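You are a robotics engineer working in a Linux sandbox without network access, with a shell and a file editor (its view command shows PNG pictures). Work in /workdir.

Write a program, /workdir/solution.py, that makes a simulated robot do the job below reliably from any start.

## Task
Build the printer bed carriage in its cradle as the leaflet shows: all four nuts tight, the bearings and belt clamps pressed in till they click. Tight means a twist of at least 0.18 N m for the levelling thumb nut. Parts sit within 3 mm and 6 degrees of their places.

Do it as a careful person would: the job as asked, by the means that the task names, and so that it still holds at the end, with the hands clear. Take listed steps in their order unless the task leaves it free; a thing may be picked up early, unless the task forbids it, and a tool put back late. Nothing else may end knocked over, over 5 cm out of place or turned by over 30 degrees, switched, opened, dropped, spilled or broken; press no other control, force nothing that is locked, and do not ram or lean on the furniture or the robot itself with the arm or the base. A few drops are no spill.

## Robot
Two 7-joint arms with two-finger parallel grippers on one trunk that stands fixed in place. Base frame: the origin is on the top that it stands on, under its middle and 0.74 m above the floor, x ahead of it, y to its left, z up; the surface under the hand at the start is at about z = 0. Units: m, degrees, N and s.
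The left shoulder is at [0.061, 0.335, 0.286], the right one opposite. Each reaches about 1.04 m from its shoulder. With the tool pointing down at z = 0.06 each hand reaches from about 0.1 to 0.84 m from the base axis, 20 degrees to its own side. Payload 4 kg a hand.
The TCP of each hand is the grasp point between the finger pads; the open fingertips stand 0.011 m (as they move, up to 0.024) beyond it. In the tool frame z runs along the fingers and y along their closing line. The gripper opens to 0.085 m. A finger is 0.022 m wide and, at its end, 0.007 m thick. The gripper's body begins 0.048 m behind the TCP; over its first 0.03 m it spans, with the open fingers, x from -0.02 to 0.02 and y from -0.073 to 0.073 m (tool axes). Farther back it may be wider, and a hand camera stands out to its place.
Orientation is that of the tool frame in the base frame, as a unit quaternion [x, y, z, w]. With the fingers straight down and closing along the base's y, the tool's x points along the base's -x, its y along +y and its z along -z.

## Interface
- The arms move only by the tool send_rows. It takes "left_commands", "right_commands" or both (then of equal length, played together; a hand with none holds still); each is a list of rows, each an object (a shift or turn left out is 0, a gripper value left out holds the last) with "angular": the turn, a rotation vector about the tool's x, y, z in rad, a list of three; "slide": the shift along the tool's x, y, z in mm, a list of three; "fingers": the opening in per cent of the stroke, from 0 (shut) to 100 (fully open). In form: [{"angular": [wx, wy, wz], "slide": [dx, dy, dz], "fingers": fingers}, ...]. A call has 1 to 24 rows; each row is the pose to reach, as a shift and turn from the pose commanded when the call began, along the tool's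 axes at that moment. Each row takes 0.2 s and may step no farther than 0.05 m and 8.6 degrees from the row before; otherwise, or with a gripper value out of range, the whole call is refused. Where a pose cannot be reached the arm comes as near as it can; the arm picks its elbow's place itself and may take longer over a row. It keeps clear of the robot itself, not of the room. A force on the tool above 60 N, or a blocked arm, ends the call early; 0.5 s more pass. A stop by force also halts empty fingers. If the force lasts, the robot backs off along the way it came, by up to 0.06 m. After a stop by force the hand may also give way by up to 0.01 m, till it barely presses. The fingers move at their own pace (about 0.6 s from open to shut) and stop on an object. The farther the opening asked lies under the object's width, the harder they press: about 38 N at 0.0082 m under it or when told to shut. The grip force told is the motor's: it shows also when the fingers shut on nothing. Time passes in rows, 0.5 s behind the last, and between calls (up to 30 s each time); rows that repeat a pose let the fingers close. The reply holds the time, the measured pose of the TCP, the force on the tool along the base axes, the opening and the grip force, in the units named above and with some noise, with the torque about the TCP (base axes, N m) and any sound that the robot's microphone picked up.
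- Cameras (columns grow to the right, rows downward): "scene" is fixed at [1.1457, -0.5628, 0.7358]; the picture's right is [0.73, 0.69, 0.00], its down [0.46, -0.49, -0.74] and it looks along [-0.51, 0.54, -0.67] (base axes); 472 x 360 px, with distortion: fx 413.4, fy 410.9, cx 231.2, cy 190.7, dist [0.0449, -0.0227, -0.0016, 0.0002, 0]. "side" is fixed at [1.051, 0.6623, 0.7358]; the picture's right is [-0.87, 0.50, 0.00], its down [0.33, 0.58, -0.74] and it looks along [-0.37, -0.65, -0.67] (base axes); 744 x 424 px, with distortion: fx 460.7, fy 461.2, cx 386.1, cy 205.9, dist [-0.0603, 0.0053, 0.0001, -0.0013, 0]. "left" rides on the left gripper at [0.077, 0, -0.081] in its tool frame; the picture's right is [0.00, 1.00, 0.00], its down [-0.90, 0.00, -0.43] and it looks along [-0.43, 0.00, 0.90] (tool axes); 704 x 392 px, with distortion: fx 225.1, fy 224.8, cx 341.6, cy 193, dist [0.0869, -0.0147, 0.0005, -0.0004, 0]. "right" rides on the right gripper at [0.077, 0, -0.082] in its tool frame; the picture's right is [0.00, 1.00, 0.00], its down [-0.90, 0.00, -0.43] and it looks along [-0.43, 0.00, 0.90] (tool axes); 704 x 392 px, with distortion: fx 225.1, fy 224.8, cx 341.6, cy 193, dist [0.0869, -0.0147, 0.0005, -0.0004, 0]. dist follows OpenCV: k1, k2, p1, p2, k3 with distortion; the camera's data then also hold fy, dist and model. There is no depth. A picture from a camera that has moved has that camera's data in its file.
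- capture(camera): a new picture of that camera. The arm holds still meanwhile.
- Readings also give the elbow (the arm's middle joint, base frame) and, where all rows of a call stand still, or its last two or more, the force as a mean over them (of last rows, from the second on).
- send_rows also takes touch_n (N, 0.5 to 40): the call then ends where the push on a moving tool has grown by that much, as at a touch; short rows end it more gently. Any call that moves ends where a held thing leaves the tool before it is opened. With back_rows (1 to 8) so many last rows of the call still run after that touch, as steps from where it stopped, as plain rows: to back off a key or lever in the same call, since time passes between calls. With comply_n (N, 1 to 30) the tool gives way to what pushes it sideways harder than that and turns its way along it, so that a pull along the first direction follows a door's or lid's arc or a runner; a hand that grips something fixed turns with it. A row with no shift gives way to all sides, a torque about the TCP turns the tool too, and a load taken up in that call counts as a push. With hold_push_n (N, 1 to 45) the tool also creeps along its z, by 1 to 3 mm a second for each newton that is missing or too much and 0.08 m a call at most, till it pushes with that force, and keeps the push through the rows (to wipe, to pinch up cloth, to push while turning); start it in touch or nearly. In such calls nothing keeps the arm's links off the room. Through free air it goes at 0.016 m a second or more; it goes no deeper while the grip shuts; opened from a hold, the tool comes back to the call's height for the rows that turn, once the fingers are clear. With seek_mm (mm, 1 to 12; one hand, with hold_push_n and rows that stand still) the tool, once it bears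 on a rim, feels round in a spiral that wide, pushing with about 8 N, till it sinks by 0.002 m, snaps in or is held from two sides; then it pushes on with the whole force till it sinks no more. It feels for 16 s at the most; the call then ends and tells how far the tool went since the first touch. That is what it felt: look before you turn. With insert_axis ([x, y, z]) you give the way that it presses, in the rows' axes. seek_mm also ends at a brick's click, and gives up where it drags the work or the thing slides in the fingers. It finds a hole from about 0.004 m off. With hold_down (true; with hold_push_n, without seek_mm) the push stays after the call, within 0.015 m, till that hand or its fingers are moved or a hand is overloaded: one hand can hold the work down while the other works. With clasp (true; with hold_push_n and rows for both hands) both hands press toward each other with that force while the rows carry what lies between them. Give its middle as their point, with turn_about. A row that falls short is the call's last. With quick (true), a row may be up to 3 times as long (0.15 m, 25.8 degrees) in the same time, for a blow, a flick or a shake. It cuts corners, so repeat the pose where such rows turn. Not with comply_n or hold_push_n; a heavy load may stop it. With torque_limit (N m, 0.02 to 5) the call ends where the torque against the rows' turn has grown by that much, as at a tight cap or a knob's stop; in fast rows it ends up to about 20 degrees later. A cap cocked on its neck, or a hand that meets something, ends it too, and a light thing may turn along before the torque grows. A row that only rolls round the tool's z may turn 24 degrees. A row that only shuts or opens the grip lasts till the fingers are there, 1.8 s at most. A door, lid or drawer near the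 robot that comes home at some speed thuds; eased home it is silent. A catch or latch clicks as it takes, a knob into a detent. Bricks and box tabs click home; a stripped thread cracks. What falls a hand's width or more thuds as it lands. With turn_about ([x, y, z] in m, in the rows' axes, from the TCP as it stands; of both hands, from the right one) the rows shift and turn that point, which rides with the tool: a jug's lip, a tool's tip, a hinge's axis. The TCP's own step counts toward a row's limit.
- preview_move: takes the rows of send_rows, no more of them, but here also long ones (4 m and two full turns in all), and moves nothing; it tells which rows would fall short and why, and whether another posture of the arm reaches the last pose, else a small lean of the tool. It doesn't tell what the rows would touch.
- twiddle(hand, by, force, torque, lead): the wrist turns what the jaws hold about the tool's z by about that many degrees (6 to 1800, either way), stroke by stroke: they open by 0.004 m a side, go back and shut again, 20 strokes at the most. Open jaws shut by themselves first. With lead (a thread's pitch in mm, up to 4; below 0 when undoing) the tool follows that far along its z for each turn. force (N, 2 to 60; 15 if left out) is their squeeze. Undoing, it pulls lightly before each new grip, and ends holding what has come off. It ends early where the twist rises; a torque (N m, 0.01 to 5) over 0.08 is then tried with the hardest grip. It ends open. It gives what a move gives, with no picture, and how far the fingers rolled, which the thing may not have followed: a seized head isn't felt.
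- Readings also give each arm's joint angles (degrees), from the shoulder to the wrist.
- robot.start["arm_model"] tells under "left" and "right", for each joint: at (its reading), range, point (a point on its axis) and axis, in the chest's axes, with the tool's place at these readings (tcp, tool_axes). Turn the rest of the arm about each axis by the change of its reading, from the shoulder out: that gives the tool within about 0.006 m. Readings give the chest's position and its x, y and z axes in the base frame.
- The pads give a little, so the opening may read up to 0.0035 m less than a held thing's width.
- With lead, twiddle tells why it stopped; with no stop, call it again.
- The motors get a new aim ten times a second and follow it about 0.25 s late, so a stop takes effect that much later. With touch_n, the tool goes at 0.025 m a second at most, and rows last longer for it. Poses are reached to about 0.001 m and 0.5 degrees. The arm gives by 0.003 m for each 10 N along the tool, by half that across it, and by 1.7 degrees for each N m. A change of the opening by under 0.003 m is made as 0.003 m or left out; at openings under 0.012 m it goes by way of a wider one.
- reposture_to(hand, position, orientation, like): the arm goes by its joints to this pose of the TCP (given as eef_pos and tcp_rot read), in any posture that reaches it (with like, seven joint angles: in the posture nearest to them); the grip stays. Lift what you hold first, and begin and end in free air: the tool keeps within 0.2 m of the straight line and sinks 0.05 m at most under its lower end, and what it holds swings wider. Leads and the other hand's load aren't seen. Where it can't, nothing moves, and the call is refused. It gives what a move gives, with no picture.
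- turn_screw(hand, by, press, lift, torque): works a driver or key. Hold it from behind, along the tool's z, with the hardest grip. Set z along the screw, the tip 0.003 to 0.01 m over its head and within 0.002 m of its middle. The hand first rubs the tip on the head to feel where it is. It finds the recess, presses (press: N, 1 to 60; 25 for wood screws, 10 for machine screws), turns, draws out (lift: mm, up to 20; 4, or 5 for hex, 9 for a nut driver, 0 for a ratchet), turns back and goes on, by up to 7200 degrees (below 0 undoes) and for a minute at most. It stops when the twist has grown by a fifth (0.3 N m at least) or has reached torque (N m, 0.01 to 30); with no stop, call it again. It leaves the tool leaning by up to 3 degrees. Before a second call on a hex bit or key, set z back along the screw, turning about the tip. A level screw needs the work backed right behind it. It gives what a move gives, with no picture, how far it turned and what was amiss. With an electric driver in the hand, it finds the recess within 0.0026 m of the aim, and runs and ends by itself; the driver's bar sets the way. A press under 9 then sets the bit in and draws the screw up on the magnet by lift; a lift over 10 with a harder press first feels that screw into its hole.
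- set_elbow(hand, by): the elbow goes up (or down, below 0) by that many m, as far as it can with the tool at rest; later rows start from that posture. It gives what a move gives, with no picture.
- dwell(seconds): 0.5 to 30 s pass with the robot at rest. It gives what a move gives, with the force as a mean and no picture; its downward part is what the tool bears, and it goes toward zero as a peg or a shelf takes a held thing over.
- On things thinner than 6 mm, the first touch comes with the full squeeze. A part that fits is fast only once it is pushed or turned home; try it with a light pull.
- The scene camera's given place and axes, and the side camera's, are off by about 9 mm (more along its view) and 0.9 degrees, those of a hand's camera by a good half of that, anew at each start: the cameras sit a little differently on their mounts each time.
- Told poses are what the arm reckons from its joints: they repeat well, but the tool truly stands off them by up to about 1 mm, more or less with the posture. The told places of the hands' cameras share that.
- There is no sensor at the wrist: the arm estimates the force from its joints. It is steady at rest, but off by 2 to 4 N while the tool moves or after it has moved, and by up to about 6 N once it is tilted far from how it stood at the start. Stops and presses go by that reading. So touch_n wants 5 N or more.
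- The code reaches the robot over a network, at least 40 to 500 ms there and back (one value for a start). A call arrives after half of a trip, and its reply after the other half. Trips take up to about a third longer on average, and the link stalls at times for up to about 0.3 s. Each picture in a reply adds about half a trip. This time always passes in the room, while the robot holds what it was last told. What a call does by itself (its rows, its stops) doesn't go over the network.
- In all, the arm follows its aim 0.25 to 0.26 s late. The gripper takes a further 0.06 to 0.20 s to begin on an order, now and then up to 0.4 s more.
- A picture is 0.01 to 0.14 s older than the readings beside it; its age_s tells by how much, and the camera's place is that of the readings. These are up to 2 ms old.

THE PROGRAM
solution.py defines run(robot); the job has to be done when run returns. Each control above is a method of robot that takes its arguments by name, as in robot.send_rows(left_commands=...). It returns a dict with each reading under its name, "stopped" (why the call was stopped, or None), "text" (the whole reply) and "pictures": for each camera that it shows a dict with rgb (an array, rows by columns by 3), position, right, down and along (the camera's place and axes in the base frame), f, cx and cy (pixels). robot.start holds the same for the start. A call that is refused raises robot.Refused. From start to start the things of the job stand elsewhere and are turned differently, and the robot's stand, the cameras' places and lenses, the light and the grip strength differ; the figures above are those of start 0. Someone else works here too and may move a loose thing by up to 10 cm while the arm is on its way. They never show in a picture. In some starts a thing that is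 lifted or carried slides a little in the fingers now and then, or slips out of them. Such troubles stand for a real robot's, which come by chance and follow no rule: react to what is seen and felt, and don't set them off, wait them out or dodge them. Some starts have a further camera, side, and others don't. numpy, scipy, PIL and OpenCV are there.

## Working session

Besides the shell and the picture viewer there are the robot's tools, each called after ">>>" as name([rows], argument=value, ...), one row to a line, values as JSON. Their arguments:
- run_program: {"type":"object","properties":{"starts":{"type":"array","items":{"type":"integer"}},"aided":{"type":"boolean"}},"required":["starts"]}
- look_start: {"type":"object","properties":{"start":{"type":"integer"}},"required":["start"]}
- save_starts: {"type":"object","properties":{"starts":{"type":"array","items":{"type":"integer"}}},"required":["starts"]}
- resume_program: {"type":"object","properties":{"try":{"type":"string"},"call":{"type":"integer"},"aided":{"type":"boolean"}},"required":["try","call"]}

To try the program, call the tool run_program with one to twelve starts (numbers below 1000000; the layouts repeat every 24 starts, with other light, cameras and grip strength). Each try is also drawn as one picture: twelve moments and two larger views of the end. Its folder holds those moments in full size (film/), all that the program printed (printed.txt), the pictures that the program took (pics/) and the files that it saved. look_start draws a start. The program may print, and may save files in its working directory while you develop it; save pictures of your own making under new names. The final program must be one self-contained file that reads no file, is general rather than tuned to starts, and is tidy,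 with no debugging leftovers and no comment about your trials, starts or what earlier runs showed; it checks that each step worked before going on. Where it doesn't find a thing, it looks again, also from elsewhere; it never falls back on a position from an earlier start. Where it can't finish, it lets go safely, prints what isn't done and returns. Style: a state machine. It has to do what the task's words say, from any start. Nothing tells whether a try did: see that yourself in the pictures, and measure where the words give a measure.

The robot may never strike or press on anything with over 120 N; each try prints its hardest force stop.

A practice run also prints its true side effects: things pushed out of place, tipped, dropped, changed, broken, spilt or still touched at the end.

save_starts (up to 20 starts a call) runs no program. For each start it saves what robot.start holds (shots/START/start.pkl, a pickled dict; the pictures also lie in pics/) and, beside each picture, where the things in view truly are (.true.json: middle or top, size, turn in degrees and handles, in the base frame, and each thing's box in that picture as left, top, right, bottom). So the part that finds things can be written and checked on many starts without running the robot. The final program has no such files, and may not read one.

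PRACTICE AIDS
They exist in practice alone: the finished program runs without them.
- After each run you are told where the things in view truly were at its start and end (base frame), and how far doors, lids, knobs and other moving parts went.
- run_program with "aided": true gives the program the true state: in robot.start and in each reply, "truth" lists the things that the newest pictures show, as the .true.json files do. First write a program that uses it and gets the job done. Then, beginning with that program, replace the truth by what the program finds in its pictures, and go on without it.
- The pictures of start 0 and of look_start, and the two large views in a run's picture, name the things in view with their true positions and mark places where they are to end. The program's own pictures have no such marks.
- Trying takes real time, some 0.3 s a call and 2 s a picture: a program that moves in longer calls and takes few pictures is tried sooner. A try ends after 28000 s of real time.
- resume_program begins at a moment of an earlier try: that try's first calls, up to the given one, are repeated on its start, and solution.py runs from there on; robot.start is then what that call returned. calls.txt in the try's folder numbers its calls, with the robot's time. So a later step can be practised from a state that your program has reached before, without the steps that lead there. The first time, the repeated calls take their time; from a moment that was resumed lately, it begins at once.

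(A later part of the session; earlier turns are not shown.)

```bash
cd /workdir && cat dev/load.py dev/all.sh dev/sum.py dev/drops.py dev/t_insp.py; cat dev/t_sim.py
```

```text
import glob,pickle,sys,time
exec(''.join(open(f).read()+'\n' for f in sorted(glob.glob('/workdir/src/*.py'))))
from truth import truth
np.set_printoptions(precision=3,suppress=True,linewidth=200)
def loadview(run,n):
    v=View.__new__(View); v.__dict__.update(pickle.load(open(f'/workdir/runs/{run}/view{n:03d}.pkl','rb')))
    if v.rgb.ndim<3: v.raw=cv2.imdecode(v.rgb,1); v.rgb=v.raw; v.balance(v.gains); return v
    if 'raw' not in v.__dict__: v.raw=v.rgb
    v.rgb=v.raw.astype(np.float32); v.maps={}; return v
import zlib,io
def thaw(data):
    K={k.name:k for k in (*FLAT,*SMALL)}
    class U(pickle.Unpickler):
        def persistent_load(self,p): return K[p[1]] if p[0]=='kind' else None if p[0]=='robot' else globals()[p[1]]
    return U(io.BytesIO(zlib.decompress(data))).load()
def show6(T): return '(%s | %s)' % (' '.join('%.1f' % v for v in T[:3, 3] * 1e3), ' '.join('%.1f' % v for v in turn_of(T) / DEG))
def show(ims,cols=2,scale=1,out='/workdir/v/a.png'):
    ims=[np.asarray(i) for i in ims]
    ims=[(np.clip(i,0,1)*255).astype(np.uint8) if i.dtype!=np.uint8 else i for i in ims]
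    ims=[np.dstack([i]*3) if i.ndim==2 else i for i in ims]
    ims=[cv2.resize(i,None,fx=scale,fy=scale,interpolation=cv2.INTER_AREA if scale<1 else cv2.INTER_CUBIC) for i in ims]
    H=max(i.shape[0] for i in ims);W=max(i.shape[1] for i in ims)
    im=np.zeros((H*((len(ims)+cols-1)//cols),W*cols,3),np.uint8)
    for k,i in enumerate(ims): im[k//cols*H:k//cols*H+i.shape[0],k%cols*W:k%cols*W+i.shape[1]]=i
    cv2.imwrite(out,im[:,:,::-1])
SURVEYS={int(r.split('start')[1]):r.split('/')[-1] for r in sorted(glob.glob('/workdir/runs/00[78]_*'))}
def survey(s):
    info=pickle.load(open(f'/workdir/runs/{SURVEYS[s]}/info.pkl','rb'))
    for h,i in info.items():
        for k in('calib','survey'):
            i[k]=[loadview(SURVEYS[s],n) for n in i[k]]
            for v in i[k]: v.correct(i['correction'])
    return info

def oldview(run,name,hand):
    d=pickle.load(open(f'/workdir/runs/{run}/{name}.pkl','rb'))
    info=pickle.load(open('/workdir/runs/007_start0/info2.pkl','rb'))
    v=View(d['pic'],info[hand][0],np.array([1.08,1,.94])); v.raw=d['pic']['rgb']
    v.tool=pose(d['pos'],Rotation.from_matrix(d['rot']).as_rotvec()); v.screens=placed(v.tool,finger_solids(0.085)); return v
def draw(v,layers,place,screens=(),zoom=3,half=None,at=None):
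    im=cv2.resize(v.raw,None,fx=zoom,fy=zoom,interpolation=cv2.INTER_CUBIC); allp=[]
    for L,c in zip(layers,[(0,255,255),(255,0,255),(255,255,0)]):
        pts,_=outline(v,placed(place,L.solids),[*placed(place,L.screens),*v.screens,*screens])
        if not len(pts): continue
        px=v.project(pts); allp.append(px)
        for p in (px+0.5)*zoom-0.5: cv2.circle(im,(int(round(p[0]*16)),int(round(p[1]*16))),12,c,-1,cv2.LINE_AA,4)
    if half:
        c=v.project(place[:3,3]) if at is None else at
        if allp and at is None: a=np.vstack(allp); c=(a.min(0)+a.max(0))/2
        h=np.broadcast_to(half,2)
        x,y=np.clip(c,h,v.size-h).astype(int); im=im[(y-h[1])*zoom:(y+h[1])*zoom,(x-h[0])*zoom:(x+h[0])*zoom]
    return im
def survey2(s):
    """survey views with the joint calibration and colour gains"""
    import os
    info=survey(s); f=f'/workdir/runs/{SURVEYS[s]}/info2.pkl'
    if not os.path.exists(f): pickle.dump({h:calibrate(i['calib']+i['survey'],i['cradle']) for h,i in info.items()},open(f,'wb'))
    for h,(c,C) in pickle.load(open(f,'rb')).items():
        i=info[h]; i['correction'],i['cradle']=c,C
        for v in i['calib']+i['survey']: v.correct(c)
        i['gains']=colour_gains(i['calib'],C)
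        for v in i['calib']+i['survey']: v.balance(i['gains'])
    return info
import re,os
def stock_views(run):
    """for each STOCK in a run's log: (views, station as it was before that stock-taking, call)"""
    L=open(f'/workdir/runs/{run}/log.txt').read().split('\n'); cur=[]; first=True
    for i,l in enumerate(L):
        if ' STATE ' in l: cur=[]
        m=re.search(r'\] view (\d+) ',l)
        if m: cur.append(int(m.group(1)))
        if ' STOCK ' in l:
            vs=[loadview(run,n) for n in cur]
            if first and int(l[1:].split()[0])<150 and os.path.exists(f'/workdir/runs/{run}/state_c%04d.pkl'%int(l[1:].split()[0])):
                st=thaw(pickle.load(open(f'/workdir/runs/{run}/state_c%04d.pkl'%int(l[1:].split()[0]),'rb'))[1]).station
                keep=[]
                for a in st.arms:
                    mine=[v for v in vs if v.hand==a.hand][-(9 if len(st.working)==1 else 7):]
                    for v in mine: v.mount(a.mount); v.rgb=v.raw; v.balance(a.gains)
                    keep+=mine[5:]+mine[1:5:2]
                vs=keep
            else: st=thaw(vs[-1].state)
            first=False
            yield vs,st,int(l[1:].split()[0])
#!/bin/bash
cd /workdir/dev; (python3 t_sim.py -v $1 $(seq 0 11) > /tmp/s1.txt 2>&1 &  python3 t_sim.py -v $1 $(seq 12 23) > /tmp/s2.txt 2>&1; wait)
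cat /tmp/s1.txt /tmp/s2.txt | grep -v '^   ' | sed 's/The bed carriage is built. /OK/' | cut -c1-170 | awk '/OK$/ && NF==8 {printf "%s:%s/%s ", $1,$3,$7; next} {print "\n" $0}'; echo
# sum.py run-prefix [-v]
import glob,sys,re
for d in sorted(glob.glob(f'/workdir/runs/{sys.argv[1]}*'),key=lambda d:int(d.split('start')[1])):
    try: L=open(d+'/log.txt').read().split('\n')
    except Exception: print(d,'no log'); continue
    ins=[l.split('INSERT ')[1].split(' off')[0].split() for l in L if 'INSERT' in l]
    g=[int(m) for l in L for m in re.findall(r' g(\d+) ',l)]
    print('==',d.split('/')[-1],L[-2][:60] if len(L)>1 else '','| grip',max(g or [0]),'| moves',sum('PLAN' in l for l in L),'seeks',sum("'seek_mm'" in l for l in L))
    print('   ins',' '.join(i[-2][:2]+i[-1] for i in ins),'| nuts',' '.join(re.search(r'turns (\S+)',l).group(1)+'/'+l.split(' |')[0].split()[-1] for l in L if 'TIGHTEN' in l))
    for l in L:
        if 'TROUBLE' in l or 'Error' in l or ('heard' in l and 'snap' not in l): print('   ',l[:20] if 'heard' in l else '', l[l.index('heard'):][:60] if 'heard' in l else l[:130])
import glob,sys,re
for d in sorted(glob.glob(f'/workdir/runs/{sys.argv[1]}*'),key=lambda d:int(d.split('start')[1])):
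    L=open(d+'/log.txt').read().split('\n'); print('==',d.split('/')[-1]); want=None; last=None
    for l in L:
        if 'INJECTED' in l:
            want=l.split('DROP ')[1].split(' [')[0].split()[-1][:3]; print('  ',l.split(']')[0]+']','DROP',want,re.sub(r'\.\d*','',l.split('DROP')[1][l.split('DROP')[1].index('['):]).replace('in cradle frame',''),end=' ')
        elif ' STOCK ' in l and want: st=[x for x in l.split()[3:] if x.startswith(want)]
        elif ' TRUE ' in l and want:
            tr=[x for x in l.split()[3:] if x.startswith(want) and not re.search(r',(43/0|4[78]/[0-4]|23/0)\)',x)]
            print('found',' '.join(x[3:] for x in st),'true',' '.join(x[3:] for x in tr)); want=None
        elif 'TROUBLE' in l and 'injected' not in l:
            t=l.split('TROUBLE ')[1][:70]
            if t!=last: print('      ',l.split(']')[0]+']',t)
            last=t
        elif 'Error' in l: print('      ',l)
from load import *
import collections
def pairs(run):
    L=open(f'/workdir/runs/{run}/log.txt').read().split('\n'); cur=[]
    for l in L:
        if ' STATE ' in l: cur=[]
        m=re.search(r'\] view (\d+) ',l)
        if m: cur.append(int(m.group(1)))
        if (' measure ' in l or 'TROUBLE the' in l) and len(cur)==2:
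            k=[k for k in SMALL if k.name in l]
            if k: yield k[0],[loadview(run,n) for n in cur]
            cur=[0]*5
def terr(kind,pl,t):
    e=(carry(pl,middle_of(kind.bulk))-t['centre'])*1e3
    return 'err %s tilt %.0f/%d'%(np.round(e,1),tilt_of(pl)/DEG,t['tilt'])
if __name__=='__main__':
  R=collections.defaultdict(list)
  for run in sys.argv[1:]:
    for kind,vs in pairs(run):
        st=thaw(vs[-1].state); mid=np.mean([v.meet(v.centre-[0,22],0.01) for v in vs],0)
        if not st.loose(kind): continue
        part=min(st.loose(kind),key=lambda p:norm(p.middle-mid))
        if norm(part.middle-mid)>0.05: continue
        t=min([t for t in vs[-1].truth if kind.name in t['name']],key=lambda t:norm(np.array(t['centre'])[:2]-mid[:2]),default=None)
        if t is None: continue
        t0=time.time()
        f=[x for x in find_small(kind,vs,st.screens(kind),st.floor) if norm(carry(x.pose,centre_of(kind))-part.middle)<0.03]
        le=find_leaning(kind,vs,st.screens(kind),st.floor,part.middle)
        s=f[0].score if f else 0
        R[kind.name].append((round(s,2),round(le.score-s,2)))
        if le.score-s>0.04 or s<0.55: print(run,vs[0].number,kind.name,t['centre'],'level %.2f'%s,f and terr(kind,f[0].pose,t),'| lean %.2f'%le.score,terr(kind,le.pose,t),'%.1fs'%(time.time()-t0))
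  for k in R: a=np.array(R[k]); print(k,len(a),'level',np.percentile(a[:,0],[0,10,50,100]),'gain',np.percentile(a[:,1],[0,50,90,100]))
"""kinematic dry run of the whole job: planning and routing only"""
from t_plan import *
import copy, contextlib, io, traceback
class Fake:
    class Refused(Exception): pass
    def __init__(s,start): s.start=start; s.st=None; s.time=0; s.held=None
    def put(s,arm,T,width=None):
        j,strain=arm.kinematics.solve(T); h=arm.hand
        r={f'{h}_eef_pos':T[:3,3],f'{h}_tcp_rot':Rotation.from_matrix(T[:3,:3]).as_quat(),'stopped':None,'heard':None}
        if np.isfinite(strain[0]): r[f'{h}_joint angles']=np.degrees(j[0])
        return r
    def send_rows(s,left_commands=None,right_commands=None,**k):
        arm=s.st.arms[0 if left_commands else 1]; rows=left_commands or right_commands; assert 1<=len(rows)<=24
        prev=np.eye(4)
        for r in rows:
            T=pose(np.array(r['slide'])*MM,r['angular']); d=inverse(prev)@T; prev=T
            assert norm(d[:3,3])<=0.05 and norm(turn_of(d))<=8.6*DEG,('step',d)
        s.time+=0.2*len(rows)+1
        T=arm.aim@T
        press=JOB.unfastened is not None and JOB.hold is None and arm.opening<0.001 and T[2,3]<arm.aim[2,3] and (moved_balls(T,hand_balls(0.0))[:24,2]).min()<0.052
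        r=s.put(arm,T); f=rows[-1].get('fingers')
        if press: r['heard']='snap'
        if f is not None:
            w=f/100*STROKE; hold=JOB.hold
            if w==0 and hold is not None: r[f'{arm.hand}_width']=hold.grasp.width-0.0005; r[f'{arm.hand}_grasp_force']=38; r[f'{arm.hand}_torque']=[0,0,.3]
            else: r[f'{arm.hand}_width']=w; r[f'{arm.hand}_grasp_force']=0; r[f'{arm.hand}_torque']=[0,0,0]
        return r
    def reposture_to(s,hand,position,orientation,like):
        s.time+=4; return s.put(s.st.arms[hand=='right'],pose(position,Rotation.from_quat(orientation).as_rotvec()))
    def dwell(s,seconds): s.time+=seconds; return {'stopped':None}
class V:
    def __init__(s,tool): s.tool=tool
Arm.capture=lambda self: V(self.tool)
Station.measure=lambda self,part,views: None
def _inspect(self,part):
    self.view_closely(part.middle)
    if SLANT: self.view_closely(part.middle,30*DEG)
    if part.kind is BEARING: part.pose=self.resting(part.pose)
Station.inspect=_inspect
_ins=Hold.insert
def _insert(self,place,depth):
    h=_ins(self,place,depth); return 0.0 if self.part.kind is NUT else h
Hold.insert=_insert
Hold.sight=lambda self,view: Fit(self.seen,1.0,10)
def _cal(self,arm):
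    assert len(self.view_cradle(arm))>=3; self.view_bench(arm,OVERVIEW,0.33); arm.cradle=self.cradle; return []
Station.calibrate=_cal
def _stock(self,views):
    if not self.parts: self.parts=TRUE_PARTS
Station.take_stock=_stock
def find_leaflet(views,bench): return TRUE_LEAFLET
import load
load.find_leaflet=find_leaflet
_pp=load.plan_press
def pp(station,part):
    arm,T=_pp(station,part); OUT.append('press %s lean %.0f'%(arm.hand[0],np.degrees(np.arccos(-T[2,2])))); return arm,T
load.plan_press=pp
_pm=load.plan_move
def pm(station,part,*a):
    m=_pm(station,part,*a); OUT.append(part.kind.name.split()[-1][:2]+':'+describe(m)); return m
load.plan_move=pm
def jitter(st,rng):
    """the co-worker moves some loose things"""
    for p in st.parts:
        if p.kind is REST or rng.random()>0.3: continue
        for _ in range(50):
            a=rng.uniform(0,6.28); d=rng.uniform(0.03,0.1); T=shift(d*np.cos(a),d*np.sin(a))@p.pose@inverse(p.kind.rests[0])@spin(Z,rng.uniform(-.5,.5))@p.kind.rests[0]
            if p.kind is BEARING: T[2,3]=0.0075
            room=st.obstacles(None,[p],parked=True); B=moved_balls(T,balls_of(p.kind.bulk)); c=carry(inverse(st.bench),B[:,:3])
            if room.gaps(B).min()>0.02 and c[:,0].max()<0.16 and abs(c[:,1]).max()<0.6: p.pose=T; break
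def dry(s,seed=None):
    global JOB,TRUE_PARTS,TRUE_LEAFLET,OUT
    w=world(s); OUT=[]
    if seed is not None: jitter(w,np.random.default_rng(seed*100+s))
    TRUE_PARTS,TRUE_LEAFLET=w.parts,w.leaflet
    if os.environ.get('FLIP'):
        a,b=w.of_kind(NUT)[:2]; a.pose=a.pose@NUT_FLIPPED; b.pose=b.pose@NUT_ON_EDGE
    robot=Fake(w.robot.start); JOB=job=Job(robot); robot.st=st=job.station
    st.set_cradle(w.cradle); st.working=[a for a in st.arms if norm(a.kinematics.shoulder[:2]-st.cradle[:2,3])<0.88]
    f=io.StringIO(); t=time.time()
    with contextlib.redirect_stdout(f):
        try: job.run(job.calibrate)
        except Exception: print(traceback.format_exc()[-600:])
    print(s,'moves',len(OUT),'t %.0f cpu %.0f'%(robot.time,time.time()-t),f.getvalue().replace('\n',' ')[:500],flush=True)
    if VERBOSE: print('   ',' | '.join(OUT)); print('    peaks',' '.join('%s%.0f'%(k.split()[-1][:2],h*1e3) for h,k in PEAK)); PEAK.clear()
_route=Arm.route
def _r(self,target,obstacles):
    p=_route(self,target,obstacles)
    if len(self.load): PEAK.append((max(lowest(moved_balls(q,self.load)) for q in p),JOB.hold.part.kind.name))
    return p
Arm.route=_r; PEAK=[]
VERBOSE='-v' in sys.argv; SLANT=bool(os.environ.get('SLANT'))
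if __name__=='__main__':
    args=[a for a in sys.argv[1:] if a!='-v']; seed=None
    if args and args[0].startswith('j'): seed=int(args.pop(0)[1:])
    for s in (map(int,args) if args else range(24)): dry(s,seed)
```

```bash
cd /workdir && sed -n 836,890p runs/028_start98/log.txt | cut -c1-230; grep -h -A3 "seek_mm" runs/02[3578]*/log.txt | cut -c1-260 | sed "s/'insert_axis': \[[^]]*\]//" | grep -v "^--" | head -130
```

```text
[774 1612s] view 102 left
[774 1612s] sight thumb nut sup 0.94 n 45 slip (0.4 0.0 -0.2 | 0.1 -0.2 0.0) true-seat (array([-0.56, -0.3 , -0.2 ]), 1)
[775 1618s] send_rows left 24  [703.8 153.1  85.4] F [ 0.3 -0.8  0.1] T [-0.01  0.09 -0.05] w30.4 g40  
[776 1619s] send_rows left 3  [704.1 154.6  86. ] F [ 0.1  0.5 -0.8] T [-0.26  0.02 -0.02] w30.4 g40  
[777 1621s] reposture_to left   [704.  154.3  85.8] F [ 1.1  0.9 -1. ] T [-0.24  0.1  -0.18] w30.4 g40  
[779 1622s] view 103 left
[779 1622s] sight thumb nut sup 1.00 n 48 slip (0.4 0.0 -0.3 | 0.0 -0.2 -0.0) true-seat (array([ 0.46, -0.07,  0.1 ]), 1)
[779 1622s] measure heated bed sup 0.84 n 129 moved (0.7 -0.1 -0.0 | -0.0 0.0 -0.1) mid [640.38  70.19  27.  ] yaw -90.9 truth ([0.64, 0.07, 0.027], 89.0, 0)
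[780 1624s] send_rows left 3 {'touch_n': 12} [705. 155.  74.] F [1.  1.1 0.1] T [-0.27 -0.02 -0.1 ] w30.4 g40  
[781 1624s] send_rows left 2  [705.2 154.   74.1] F [0.3 0.8 0.7] T [-0.24  0.11 -0.1 ] w30.4 g40  
[782 1626s] send_rows left 2  [705.1 154.1  73.8] F [ 0.8 -0.5 -1. ] T [-0.07  0.08 -0.07] w30.4 g40  
[783 1628s] send_rows left 6 {'touch_n': 6} [705.2 154.1  69.8] F [0.7 0.6 0.7] T [-0.17  0.1   0.08] w30.4 g40 stopped in row 6 (left hand): the force on the tool changed by as much as was asked; the commanded pose now li {'stopp
[784 1645s] send_rows left 3 {'seek_mm': 3, 'hold_push_n': 8, 'insert_axis': [0.002234690519370453, -0.0017345359716149779, 0.9999959987636177]} [702.9 155.8  67.3] F [-2.5  2.5 10.6] T [-0.33  0.11 -0.17] w30.4 g40  {'the left to
[784 1645s] INSERT thumb nut -0.3 off [-1.98  1.46]
[784 1645s] STATE tighten_nut thumb nut
[785 1646s] send_rows left 1  [703.6 155.5  67.5] F [-4.3  3.7 10.2] T [-0.33 -0.04 -0.04] w30.4 g39  
[786 1649s] send_rows left 16  [703.6 155.   66.8] F [-5.4  1.  11. ] T [ 0.03  0.16 -0.03] w30.4 g40  
[787 1651s] send_rows left 1  [703.6 155.   66.8] F [-0.1 -0.7  0.9] T [-0.06  0.01 -0.07] w39.0 g0  
[788 1654s] send_rows left 15  [703.4 154.7  61.1] F [ 0.1 -0.6  1.1] T [-0.05 -0.03 -0.15] w39.0 g0  
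[789 1658s] send_rows left 16  [703.5 155.   60.7] F [0.  0.7 1.9] T [ 0.05 -0.11 -0.12] w30.4 g40  
[790 1659s] send_rows left 1  [703.  154.7  58.9] F [1.4 0.1 0. ] T [-0.14  0.15 -0.12] w38.7 g0  
[791 1663s] send_rows left 15  [703.2 154.8  60. ] F [0.2 0.5 1.4] T [-0.18  0.06 -0.09] w38.7 g0  
[792 1667s] send_rows left 16  [703.2 154.6  60.1] F [-0.3  0.5  3.6] T [-0.23 -0.04  0.02] w30.4 g41  
[793 1668s] send_rows left 1  [703.2 154.7  58.8] F [ 0.4 -0.3  0.4] T [-0.05 -0.08  0.02] w39.0 g0  
[794 1672s] send_rows left 15  [703.1 155.5  59.5] F [ 2.2  1.4 -0.5] T [-0.25  0.31  0.  ] w39.0 g0  
[795 1676s] send_rows left 16  [703.5 155.2  60.4] F [ 1.8 -1.1  2.2] T [ 0.03  0.13 -0.06] w30.1 g40  
[796 1677s] send_rows left 1  [703.1 154.5  58.5] F [-1.6 -0.5 -0.3] T [ 0.03 -0.37 -0.18] w38.7 g0  
[797 1680s] send_rows left 15  [702.7 154.8  59.8] F [0.  0.1 1.1] T [-0.04 -0.1  -0.02] w38.7 g0  
[798 1684s] send_rows left 16  [703.4 154.7  60.4] F [0.6 1.5 3.9] T [-0.38  0.1  -0.14] w30.4 g39  
[799 1685s] send_rows left 1  [702.8 154.7  58.2] F [ 1.2 -0.9 -0.2] T [ 0.    0.19 -0.01] w38.7 g0  
[800 1689s] send_rows left 15  [703.  154.8  59.4] F [0.2 1.5 1.3] T [-0.37 -0.17  0.01] w38.7 g0  
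[801 1693s] send_rows left 16  [703.5 155.   60.2] F [-1.4  0.7  4.3] T [-0.17 -0.04 -0.11] w30.4 g40  
[802 1694s] send_rows left 1  [703.3 155.   59.8] F [-0.4  0.5 -0.2] T [-0.13 -0.17 -0.11] w39.0 g0  
[803 1698s] send_rows left 15  [703.4 154.9  59.3] F [1.3 1.7 0.5] T [-0.34  0.16 -0.12] w39.0 g0  
[804 1702s] send_rows left 16  [703.7 155.1  60.2] F [ 3.9 -0.8  3.8] T [-0.1   0.09 -0.08] w30.1 g40  
[805 1703s] send_rows left 1  [703.2 155.2  57.8] F [ 1.7  0.5 -1.7] T [-0.22  0.16 -0.09] w38.7 g0  
[806 1707s] send_rows left 15  [703.3 154.8  59.2] F [0.4 1.8 2.4] T [-0.34  0.23 -0.14] w38.7 g1  
[807 1711s] send_rows left 16  [704.1 155.2  60. ] F [ 3.7 -0.7  5.7] T [ 0.08  0.44 -0.06] w30.4 g39  
[808 1713s] send_rows left 1  [704.  155.2  59.6] F [ 1.3 -0.4  0.9] T [ 0.    0.15 -0.09] w38.7 g0  
[809 1716s] send_rows left 15  [703.5 154.8  59.3] F [0.  1.1 0.8] T [-0.38 -0.12 -0.16] w38.7 g0  
[810 1720s] send_rows left 16  [704.  154.9  60.1] F [3.9 0.9 3.6] T [-0.21  0.46 -0.08] w30.4 g40  
[811 1722s] send_rows left 1  [703.9 154.9  59.8] F [ 2.7  1.2 -0.7] T [-0.2   0.36 -0.08] w39.0 g0  
[812 1725s] send_rows left 15  [703.5 154.7  59.4] F [0.3 1.1 3.7] T [-0.42  0.24 -0.1 ] w39.0 g0  
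[813 1729s] send_rows left 16  [704.1 154.9  60.1] F [ 2.5 -1.6  2.9] T [ 0.08  0.2  -0.11] w30.1 g40  
[814 1731s] send_rows left 1  [704.1 154.9  59.9] F [ 0.9 -1.  -0.9] T [ 0.07  0.09 -0.12] w38.7 g0  
[815 1734s] send_rows left 15  [702.9 153.9  59.2] F [-3.2  0.7  2.5] T [-0.19 -0.11 -0.04] w38.7 g0  
[816 1738s] send_rows left 16  [704.3 155.6  60.2] F [0.1 2.5 5.3] T [-0.23  0.24  0.04] w30.4 g40  
[817 1740s] send_rows left 1  [704.2 155.6  59.9] F [1.2 1.4 0.2] T [-0.26  0.2   0.01] w38.7 g0  
[818 1744s] send_rows left 15  [697.1 148.1  59.5] F [-12.7  -4.1   7.8] T [ 0.04  1.04 -0.12] w42.2 g5  
[819 1745s] send_rows left 16  [702.4 157.6  67. ] F [-2.   3.5  5.4] T [-0.21  0.1   0.02] w0.0 g31 stopped in row 1 (left hand): the held thing left the tool; the commanded pose is now the measured one {'stopped in row 1 (left h
[819 1745s] TIGHTEN left span 120 turns 3.7 twist 4 0 0 12 -13 0 1 3 0 1 3 mean 0 |
[819 1745s] TROUBLE the hand was stopped while it turned a nut
[819 1745s] STATE recover thumb nut
[820 1747s] send_rows left 1  [701.9 157.8  67.4] F [-0.3 -0.5  0.1] T [-0.1   0.04  0.01] w38.7 g0  
[821 1749s] send_rows left 7  [702.4 156.7 111.4] F [-0.1 -0.3 -0.4] T [-0.13 -0.02  0.02] w38.7 g0  
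[165 295s] send_rows right 3 {'seek_mm': 3, 'hold_push_n': 8, } [749.  -18.9  46.7] F [ 2.1 -0.5  3. ] T [-0.02  0.33  0.32] w11.9 g34 stopped in row 3 (right hand): it sank and be
[165 295s] INSERT levelling spring -0.1 off [-1.83 -1.42]
[166 296s] send_rows right 1  [748.9 -18.9  46.5] F [ 1.1 -0.8  2.3] T [-0.07  0.39  0.38] w19.9 g0  
[167 298s] send_rows right 7  [742.4 -22.1  92.6] F [-0.2 -2.3 -1.2] T [ 0.17 -0.01  0.12] w19.9 g0  
[554 1216s] send_rows left 3 {'seek_mm': 3, 'hold_push_n': 8, } [749.5 201.   68.7] F [ 1.3 -1.  -0.2] T [ 0.21 -0.06  0.01] w30.4 g32 stopped in row 3 (left hand): it sank and bea
[554 1216s] INSERT thumb nut -0.6 off [-2.39 -0.18]
[554 1216s] STATE tighten_nut thumb nut
[555 1217s] send_rows left 1  [750.8 201.2  68.7] F [-1.3 -0.6 -0.1] T [ 0.05 -0.18  0.  ] w30.4 g33  
[1045 2125s] send_rows right 3 {'seek_mm': 3, 'hold_push_n': 8, } [686.6 -58.3  76.1] F [-1.6  1.   1. ] T [-0.14 -0.11 -0.05] w18.0 g34 stopped in row 3 (right hand): it sank and
[1045 2125s] INSERT belt clamp 0.9 off [-1.79 -0.73]
[1046 2126s] send_rows right 1  [686.4 -58.4  75.9] F [-2.2  0.8 -0.4] T [-0.19 -0.19 -0.03] w26.0 g0  
[1047 2128s] send_rows right 7  [682.4 -58.8 122.5] F [-1.8  0.4 -1.6] T [-0.16 -0.27 -0.24] w26.0 g0  
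[768 1737s] send_rows right 3 {'seek_mm': 3, 'hold_push_n': 8, } [676.9 -64.2  67.2] F [ 0.4  0.  -0.8] T [0.04 0.18 0.03] w30.4 g37 stopped in row 3 (right hand): it sank and b
[768 1737s] INSERT thumb nut -0.6 off [ 0.01 -0.56]
[768 1737s] STATE tighten_nut thumb nut
[769 1738s] send_rows right 1  [676.8 -64.4  67.2] F [ 1.8  0.2 -1.7] T [0.13 0.26 0.02] w30.4 g37  
[1076 2470s] send_rows left 3 {'seek_mm': 3, 'hold_push_n': 8, } [736.5  42.9  75.9] F [ 0.4 -0.2 -0.7] T [-0.21  0.13  0.04] w18.0 g37 stopped in row 3 (left hand): it sank and be
[1076 2470s] INSERT belt clamp -0.1 off [-1.47  0.13]
[1077 2472s] send_rows left 1  [736.5  42.9  75.7] F [ 0.4  0.1 -1.8] T [-0.25  0.15  0.04] w26.0 g0  
[1078 2474s] send_rows left 7  [730.5  42.7 122.6] F [-0.4 -0.8 -1.9] T [-0.25  0.    0.05] w26.0 g0  
[279 510s] send_rows right 3 {'seek_mm': 3, 'hold_push_n': 8, } [735.3  13.4  40.7] F [4.4 3.6 8.5] T [ 0.01 -0.2   0.12] w12.0 g29  {'the right tool went since the first touch': [-0.0
[279 510s] INSERT levelling spring 0.4 off [-0.95 -2.14]
[280 511s] send_rows right 1  [735.2  13.5  40.3] F [0.8 1.5 0.6] T [ 0.09 -0.02  0.06] w19.9 g0  
[281 513s] send_rows right 7  [718.2  20.6  73.8] F [-0.6  2.8  0. ] T [-0.15 -0.27 -0.11] w19.9 g0  
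[339 598s] send_rows right 3 {'seek_mm': 3, 'hold_push_n': 8, } [ 227.4 -514.1   41.9] F [-3.2 -0.2  2. ] T [-0.17 -0.29 -0.17] w11.7 g43 stopped in row 3 (right hand): it sank and b
[339 598s] INSERT levelling spring 0.3 off [-0.09  1.5 ]
[340 600s] send_rows right 1  [ 227.4 -514.1   41.9] F [-3.   0.   1.3] T [-0.17 -0.29 -0.18] w19.6 g0  
[341 602s] send_rows right 7  [ 227.9 -529.2   84.3] F [-1.3  1.8  1.8] T [-0.42 -0.07 -0.25] w19.6 g0  
[409 715s] send_rows right 3 {'seek_mm': 3, 'hold_push_n': 8, } [ 227.5 -513.7   41.2] F [-1.2  0.7  4.6] T [-0.62  0.02  0.15] w12.1 g42 stopped in row 3 (right hand): it sank and b
[409 715s] INSERT levelling spring -0.1 off [-0.02  2.78]
[410 716s] send_rows right 1  [ 227.5 -513.5   41.2] F [-1.3  1.1  3.8] T [-0.62  0.02  0.16] w20.5 g0  
[411 718s] send_rows right 7  [ 227.  -528.4   83.7] F [-1.2  0.9  0.2] T [-0.19 -0.09 -0.06] w20.5 g0  
[479 832s] send_rows right 3 {'seek_mm': 3, 'hold_push_n': 8, } [ 227.1 -513.9   40.8] F [-2.   0.6  2.5] T [-0.31 -0.22 -0.01] w11.7 g43 stopped in row 3 (right hand): it sank and b
[479 832s] INSERT levelling spring -0.3 off [-0.23  2.41]
[480 833s] send_rows right 1  [ 227.1 -513.9   40.8] F [-1.9  0.6  1.4] T [-0.31 -0.24 -0.02] w19.6 g0  
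[481 835s] send_rows right 7  [ 227.3 -528.7   83.5] F [-1.1  1.4  1.8] T [-0.49 -0.09 -0.21] w19.6 g0  
[441 1032s] send_rows right 3 {'seek_mm': 3, 'hold_push_n': 8, } [799.  -71.2  69.8] F [-1.6  0.2 -1.2] T [-0.02 -0.23 -0.06] w30.4 g38 stopped in row 3 (right hand): it sank and b
[441 1032s] INSERT thumb nut 0.3 off [-0.84  0.38]
[441 1032s] STATE tighten_nut thumb nut
[442 1034s] send_rows right 1  [799.8 -71.   70.2] F [-3.5 -0.5 -2.1] T [-0.32 -0.58 -0.15] w30.4 g38  
[1326 3142s] send_rows left 3 {'seek_mm': 3, 'hold_push_n': 8, } [734.7  42.3  77.4] F [ 0.4 -1.   2.6] T [ 0.13  0.13 -0.14] w18.1 g38 stopped in row 3 (left hand): it sank and bea
[1326 3142s] INSERT belt clamp 1.4 off [-2.3  -0.16]
[1327 3143s] send_rows left 1  [734.5  42.4  76.9] F [ 0.7 -1.2  1.8] T [ 0.15  0.14 -0.11] w26.8 g0  
[1328 3145s] send_rows left 7  [727.8  42.8 122.9] F [-1.3  0.4  0.4] T [-0.14 -0.35 -0.26] w26.8 g0  
[501 1023s] send_rows right 3 {'seek_mm': 3, 'hold_push_n': 8, } [ 704.2 -116.7   69.7] F [-2.7 -0.5  0.3] T [-0.04 -0.47 -0.1 ] w30.3 g38 stopped in row 3 (right hand): it sank and 
[501 1023s] INSERT thumb nut 0.1 off [1.29 0.18]
[501 1023s] STATE tighten_nut thumb nut
[502 1024s] send_rows right 1  [ 703.9 -117.    69.7] F [-1.4  2.8  0.2] T [-0.18 -0.5  -0.01] w30.3 g37  
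[635 1346s] send_rows right 3 {'seek_mm': 3, 'hold_push_n': 8, } [ 577.7 -118.9   67.8] F [-2.2 -0.3 -0.2] T [ 0.08 -0.3  -0.06] w30.3 g37 stopped in row 3 (right hand): it sank a
[635 1346s] INSERT thumb nut 0.1 off [ 1.37 -3.68]
[635 1346s] STATE tighten_nut thumb nut
[636 1346s] send_rows right 1  [ 576.9 -118.7   67.6] F [-2.5 -2.9 -2.7] T [ 0.13 -0.48 -0.03] w30.3 g38  
[1065 2250s] send_rows right 3 {'seek_mm': 3, 'hold_push_n': 8, } [639.3 -54.8  75.9] F [-0.6  0.7 -1. ] T [ 0.01 -0.07 -0.04] w16.0 g38 stopped in row 3 (right hand): it sank and
[1065 2250s] INSERT belt clamp 1.9 off [-0.72 -0.95]
[1066 2251s] send_rows right 1  [639.2 -54.9  75.7] F [-1.4  0.4 -1.7] T [ 0.   -0.17 -0.07] w24.1 g0  
[1067 2253s] send_rows right 7  [638.5 -55.  122.2] F [-1.9  0.1 -2.5] T [ 0.04 -0.28 -0.21] w24.1 g0  
[1197 2588s] send_rows right 3 {'seek_mm': 3, 'hold_push_n': 8, } [733.8 -57.2  76.1] F [2.4 0.  0.3] T [0.06 0.28 0.11] w18.0 g28 stopped in row 3 (right hand): it sank and bears a
[1197 2588s] INSERT belt clamp 0.5 off [-3.51 -0.21]
[1198 2590s] send_rows right 1  [733.8 -57.1  75.8] F [ 2.3  0.  -0.8] T [0.1  0.22 0.1 ] w26.0 g0  
[1199 2592s] send_rows right 7  [727.5 -57.2 122.2] F [2.8 0.5 1.4] T [ 0.02  0.47 -0.02] w26.0 g0  
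[1060 2118s] send_rows right 3 {'seek_mm': 3, 'hold_push_n': 8, } [ 289.4 -603.7   76.9] F [ 0.8  2.1 -0.5] T [-0.14  0.12  0.05] w15.8 g40 stopped in row 3 (right hand): it sank
[1060 2118s] INSERT belt clamp 3.2 off [-0.23 -2.91]
[1061 2120s] send_rows right 1  [ 289.4 -603.9   76.9] F [ 0.4  1.7 -1.4] T [-0.12  0.11  0.05] w24.1 g0  
[1062 2122s] send_rows right 7  [ 289.6 -603.9  123.6] F [-0.9  2.2 -0.4] T [-0.16 -0.08  0.  ] w24.1 g0  
[1280 2476s] send_rows left 3 {'seek_mm': 3, 'hold_push_n': 8, } [736.2  93.5  77.7] F [ 0.3 -0.5  1.3] T [-0.03  0.03 -0.03] w18.0 g37 stopped in row 3 (left hand): it sank and bea
[1280 2476s] INSERT belt clamp 1.1 off [-1.4   0.41]
[1281 2477s] send_rows left 1  [736.3  93.6  77.6] F [ 0.6 -0.4  0.5] T [-0.13  0.08  0.01] w26.0 g0  
[1282 2479s] send_rows left 7  [730.4  92.8 124.1] F [-0.7 -0.2  0.3] T [ 0.05 -0.15 -0.18] w26.0 g0  
[1477 3086s] send_rows right 3 {'seek_mm': 3, 'hold_push_n': 8, } [ 689.4 -114.4   84.3] F [ 4.7 -1.9  6.4] T [0.29 0.15 0.29] w12.0 g27  {'the right tool went since the first touc
[1477 3086s] INSERT belt clamp 8.2 off [-0.89 -7.88]
[1477 3086s] TROUBLE the belt clamp does not go in
[1477 3086s] STATE recover belt clamp
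[500 965s] send_rows left 3 {'seek_mm': 3, 'hold_push_n': 8, } [623.7 153.8  67.7] F [-0.2  1.2 -0.3] T [-0.08  0.35 -0.07] w30.4 g34 stopped in row 3 (left hand): it sank and bea
[500 965s] INSERT thumb nut -0.9 off [-2.49 -0.32]
[500 965s] STATE tighten_nut thumb nut
[501 965s] send_rows left 1  [624.  153.8  67.7] F [-2.4  0.7  0.1] T [-0.06  0.41 -0.1 ] w30.4 g33  
[775 1588s] send_rows left 3 {'seek_mm': 3, 'hold_push_n': 8, } [623.1 -15.9  67.7] F [-0.7  1.2  0.4] T [-0.27  0.32 -0.13] w30.1 g34 stopped in row 3 (left hand): it sank and b
[775 1588s] INSERT thumb nut 0.1 off [-2.68 -0.57]
[775 1588s] STATE tighten_nut thumb nut
[776 1589s] send_rows left 1  [623.6 -15.9  67.7] F [-2.1  0.5 -0.1] T [-0.32  0.36 -0.14] w30.1 g34  
[784 1645s] send_rows left 3 {'seek_mm': 3, 'hold_push_n': 8, } [702.9 155.8  67.3] F [-2.5  2.5 10.6] T [-0.33  0.11 -0.17] w30.4 g40  {'the left tool went since the first touch'
[784 1645s] INSERT thumb nut -0.3 off [-1.98  1.46]
[784 1645s] STATE tighten_nut thumb nut
[785 1646s] send_rows left 1  [703.6 155.5  67.5] F [-4.3  3.7 10.2] T [-0.33 -0.04 -0.04] w30.4 g39  
```

```bash
cd /workdir && grep -n "TROUBLE\|INJECTED\|PLAN\|INSPECT\|STOCK\|TRUE" runs/028_start106/log.txt | tail -42 | cut -c1-250; awk '/^\[155[3-9] /||/^\[156[0-9] /' runs/028_start106/log.txt | cut -c1-200
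```

```text
1709:[1588 3331s] TRUE  bea(647,-81,48/1) bea(735,-81,48/0) bed(691,-80,27/0) car(260,320,45/0) car(260,560,45/0) cla(491,-119,10/0) cla(687,-111,56/180) lea(294,-149,133/0) nut(628,-165,43/0) nut(628,5,43/0) nut(754,-165,43/0) nut(754,5,43/0) pla(69
1720:[1597 3354s] INSPECT belt clamp 0.91 tilt 0 level True mid [ 491.37 -119.17   10.  ] truth ([0.491, -0.119, 0.01], -21.0, 0)
1722:[1597 3354s] PLAN belt clamp right w16 lean 0 0 from [ 491.37 -119.17   37.03] to [ 690.87 -103.03   74.03] goal 0 cost 1.4 0.4s
1738:[1612 3384s] TROUBLE the right arm did not arrive: it fell short
1771:[1647 3452s] STOCK res(505,-295,6/0) cla(491,-119,10/0)
1772:[1647 3452s] TRUE  bea(647,-81,48/1) bea(735,-81,48/0) bed(691,-80,27/0) car(260,320,45/0) car(260,560,45/0) cla(491,-119,10/0) cla(690,-112,56/180) lea(294,-149,133/0) nut(628,-165,43/0) nut(628,5,43/0) nut(754,-165,43/0) nut(754,5,43/0) pla(69
1783:[1656 3476s] INSPECT belt clamp 0.90 tilt 0 level True mid [ 491.15 -119.45   10.  ] truth ([0.491, -0.119, 0.01], -21.0, 0)
1785:[1656 3476s] PLAN belt clamp right w16 lean 7 8 from [ 489.7  -118.87   38.25] to [ 690.86 -104.59   75.26] goal 0 cost 1.5 0.4s
1859:[1733 3620s] STOCK res(505,-296,6/0) cla(359,-658,10/0)
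1860:[1733 3620s] TRUE  bea(647,-81,48/1) bea(735,-81,48/0) bed(691,-80,27/0) car(260,320,45/0) car(260,560,45/0) cla(666,-137,21/90) cla(691,-104,47/0) lea(294,-149,133/0) nut(628,-165,43/0) nut(628,5,43/0) nut(754,-165,43/0) nut(754,5,43/0) pan(568
1867:[1738 3637s] INSPECT belt clamp  tilt 0 level True mid [ 359.14 -658.25   10.  ] truth ([0.666, -0.137, 0.021], 89.0, 90)
1868:[1738 3637s] TROUBLE no camera can be brought close
1887:[1759 3683s] STOCK res(506,-295,6/0)
1888:[1759 3683s] TRUE  bea(647,-81,48/1) bea(735,-81,48/0) bed(691,-80,27/0) car(260,320,45/0) car(260,560,45/0) cla(666,-137,21/90) cla(691,-104,47/0) lea(294,-149,133/0) nut(628,-165,43/0) nut(628,5,43/0) nut(754,-165,43/0) nut(754,5,43/0) pla(691
1922:[1800 3767s] STOCK res(505,-295,6/0) cla(359,-658,10/0)
1923:[1800 3767s] TRUE  bea(647,-81,48/1) bea(735,-81,48/0) bed(691,-80,27/0) car(260,320,45/0) car(260,560,45/0) cla(666,-137,21/90) cla(691,-104,47/0) lea(294,-149,133/0) nut(628,-165,43/0) nut(628,5,43/0) nut(754,-165,43/0) nut(754,5,43/0) pan(568
1930:[1805 3785s] INSPECT belt clamp  tilt 0 level True mid [ 359.06 -658.14   10.  ] truth ([0.666, -0.137, 0.021], 89.0, 90)
1931:[1805 3785s] TROUBLE no camera can be brought close
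1950:[1826 3831s] STOCK res(506,-295,6/0)
1951:[1826 3831s] TRUE  bea(647,-81,48/1) bea(735,-81,48/0) bed(691,-80,27/0) car(260,320,45/0) car(260,560,45/0) cla(666,-137,21/90) cla(691,-104,47/0) lea(294,-149,133/0) nut(628,-165,43/0) nut(628,5,43/0) nut(754,-165,43/0) nut(754,5,43/0) pla(691
1985:[1867 3917s] STOCK res(505,-295,6/0) cla(358,-659,10/0)
1986:[1867 3917s] TRUE  bea(647,-81,48/1) bea(735,-81,48/0) bed(691,-80,27/0) car(260,320,45/0) car(260,560,45/0) cla(666,-137,21/90) cla(691,-104,47/0) lea(294,-149,133/0) nut(628,-165,43/0) nut(628,5,43/0) nut(754,-165,43/0) nut(754,5,43/0) pan(568
1993:[1872 3936s] INSPECT belt clamp  tilt 0 level True mid [ 358.23 -658.57   10.  ] truth ([0.666, -0.137, 0.021], 89.0, 90)
1994:[1872 3936s] TROUBLE no camera can be brought close
2013:[1893 3983s] STOCK res(505,-295,6/0)
2014:[1893 3983s] TRUE  bea(647,-81,48/1) bea(735,-81,48/0) bed(691,-80,27/0) car(260,320,45/0) car(260,560,45/0) cla(666,-137,21/90) cla(691,-104,47/0) lea(294,-149,133/0) nut(628,-165,43/0) nut(628,5,43/0) nut(754,-165,43/0) nut(754,5,43/0) pla(691
2048:[1934 4068s] STOCK res(505,-295,6/0) cla(359,-658,10/0)
2049:[1934 4068s] TRUE  bea(647,-81,48/1) bea(735,-81,48/0) bed(691,-80,27/0) car(260,320,45/0) car(260,560,45/0) cla(666,-137,21/90) cla(691,-104,47/0) lea(294,-149,133/0) nut(628,-165,43/0) nut(628,5,43/0) nut(754,-165,43/0) nut(754,5,43/0) pan(568
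2056:[1939 4085s] INSPECT belt clamp  tilt 0 level True mid [ 358.98 -657.92   10.  ] truth ([0.666, -0.137, 0.021], 89.0, 90)
2057:[1939 4085s] TROUBLE no camera can be brought close
2076:[1960 4131s] STOCK res(505,-295,6/0)
2077:[1960 4131s] TRUE  bea(647,-81,48/1) bea(735,-81,48/0) bed(691,-80,27/0) car(260,320,45/0) car(260,560,45/0) cla(666,-137,21/90) cla(691,-104,47/0) lea(294,-149,133/0) nut(628,-165,43/0) nut(628,5,43/0) nut(754,-165,43/0) nut(754,5,43/0) pla(691
2111:[2001 4216s] STOCK res(505,-295,6/0) cla(358,-659,10/0)
2112:[2001 4216s] TRUE  bea(647,-81,48/1) bea(735,-81,48/0) bed(691,-80,27/0) car(260,320,45/0) car(260,560,45/0) cla(666,-137,21/90) cla(691,-104,47/0) lea(294,-149,133/0) nut(628,-165,43/0) nut(628,5,43/0) nut(754,-165,43/0) nut(754,5,43/0) pan(568
2119:[2006 4234s] INSPECT belt clamp  tilt 0 level True mid [ 358.42 -658.63   10.  ] truth ([0.666, -0.137, 0.021], 89.0, 90)
2120:[2006 4234s] TROUBLE no camera can be brought close
2139:[2027 4280s] STOCK res(506,-295,6/0)
2140:[2027 4280s] TRUE  bea(647,-81,48/1) bea(735,-81,48/0) bed(691,-80,27/0) car(260,320,45/0) car(260,560,45/0) cla(666,-137,21/90) cla(691,-104,47/0) lea(294,-149,133/0) nut(628,-165,43/0) nut(628,5,43/0) nut(754,-165,43/0) nut(754,5,43/0) pla(691
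2174:[2068 4365s] STOCK res(505,-295,6/0) cla(358,-658,10/0)
2175:[2068 4365s] TRUE  bea(647,-81,48/1) bea(735,-81,48/0) bed(691,-80,27/0) car(260,320,45/0) car(260,560,45/0) cla(666,-137,21/90) cla(691,-104,47/0) lea(294,-149,133/0) nut(628,-165,43/0) nut(628,5,43/0) nut(754,-165,43/0) nut(754,5,43/0) pan(568
2182:[2073 4382s] INSPECT belt clamp  tilt 0 level True mid [ 358.35 -658.08   10.  ] truth ([0.666, -0.137, 0.021], 89.0, 90)
2183:[2073 4382s] TROUBLE no camera can be brought close
[1553 3258s] send_rows right 7 {'touch_n': 6} [ 491.8 -119.3   37.1] F [ 0.2 -1.3  0.3] T [ 0.28 -0.09  0.28] w27.3 g0  
[1554 3259s] send_rows right 1  [ 491.8 -119.3   37. ] F [ 0.1 -1.3  0.4] T [ 0.29 -0.06  0.31] w18.1 g27  
[1556 3260s] view 177 right
[1556 3260s] sight belt clamp sup 1.00 n 24 slip (0.6 0.0 1.6 | -0.1 -3.9 0.0) true-seat (array([-0.64,  0.59, -0.1 ]), 0)
[1557 3262s] send_rows right 4  [ 491.3 -119.6   57.6] F [ 0.9 -1.2 -2.5] T [0.14 0.06 0.34] w18.1 g26  
[1558 3266s] send_rows right 15  [ 692.6 -100.8  103.3] F [-2.3 -0.8 12.8] T [0.34 0.02 0.14] w18.1 g27  
[1558 3266s] TROUBLE the right arm did not arrive: it fell short
[1558 3266s] STATE recover belt clamp
[1559 3268s] send_rows right 6  [ 691.3 -103.7  128.2] F [ 0.  -1.2 -2. ] T [0.26 0.01 0.24] w18.1 g27  
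[1560 3272s] send_rows right 15  [ 491.8 -119.3   57.3] F [-0.2 -1.3 -0.1] T [ 0.24 -0.19  0.2 ] w18.1 g27  
[1562 3273s] view 178 right
[1562 3273s] sight belt clamp sup 1.00 n 23 slip (-0.0 0.0 0.4 | -0.1 -0.6 -0.0) true-seat (array([-0.5 ,  0.62, -0.1 ]), 0)
[1563 3274s] send_rows right 3 {'touch_n': 12} [ 491.4 -118.9   46.4] F [ 0.1 -1.2 -0.7] T [0.27 0.06 0.23] w18.1 g27  
[1564 3277s] send_rows right 8 {'touch_n': 6} [ 491.5 -118.6   37.1] F [-0.5 -2.5  0.1] T [ 0.33 -0.12  0.34] w18.1 g27 stopped in row 8 (right hand): the force on the tool changed by as much as was a
[1565 3278s] send_rows right 1  [ 491.5 -118.6   37. ] F [-0.4 -2.4 -0.4] T [ 0.32 -0.1   0.33] w26.0 g0  
[1566 3281s] send_rows right 7  [ 491.2 -119.2   83.7] F [-0.9 -2.6 -3.4] T [ 0.44 -0.26  0.25] w26.0 g0  
[1566 3281s] STATE survey belt clamp
[1567 3288s] send_rows right 24  [ 428.  -524.8  300.5] F [-0.6 -0.8 -2.3] T [ 0.1  -0.07  0.26] w26.0 g0  
[1568 3289s] send_rows right 4  [ 387.1 -559.7  329.1] F [ 1.7 -0.6 -3. ] T [0.21 0.19 0.21] w26.0 g0  
[1569 3291s] reposture_to right   [ 388.1 -559.7  329.1] F [-0.4 -1.6 -1.2] T [ 0.29 -0.13  0.19] w26.0 g0  
```

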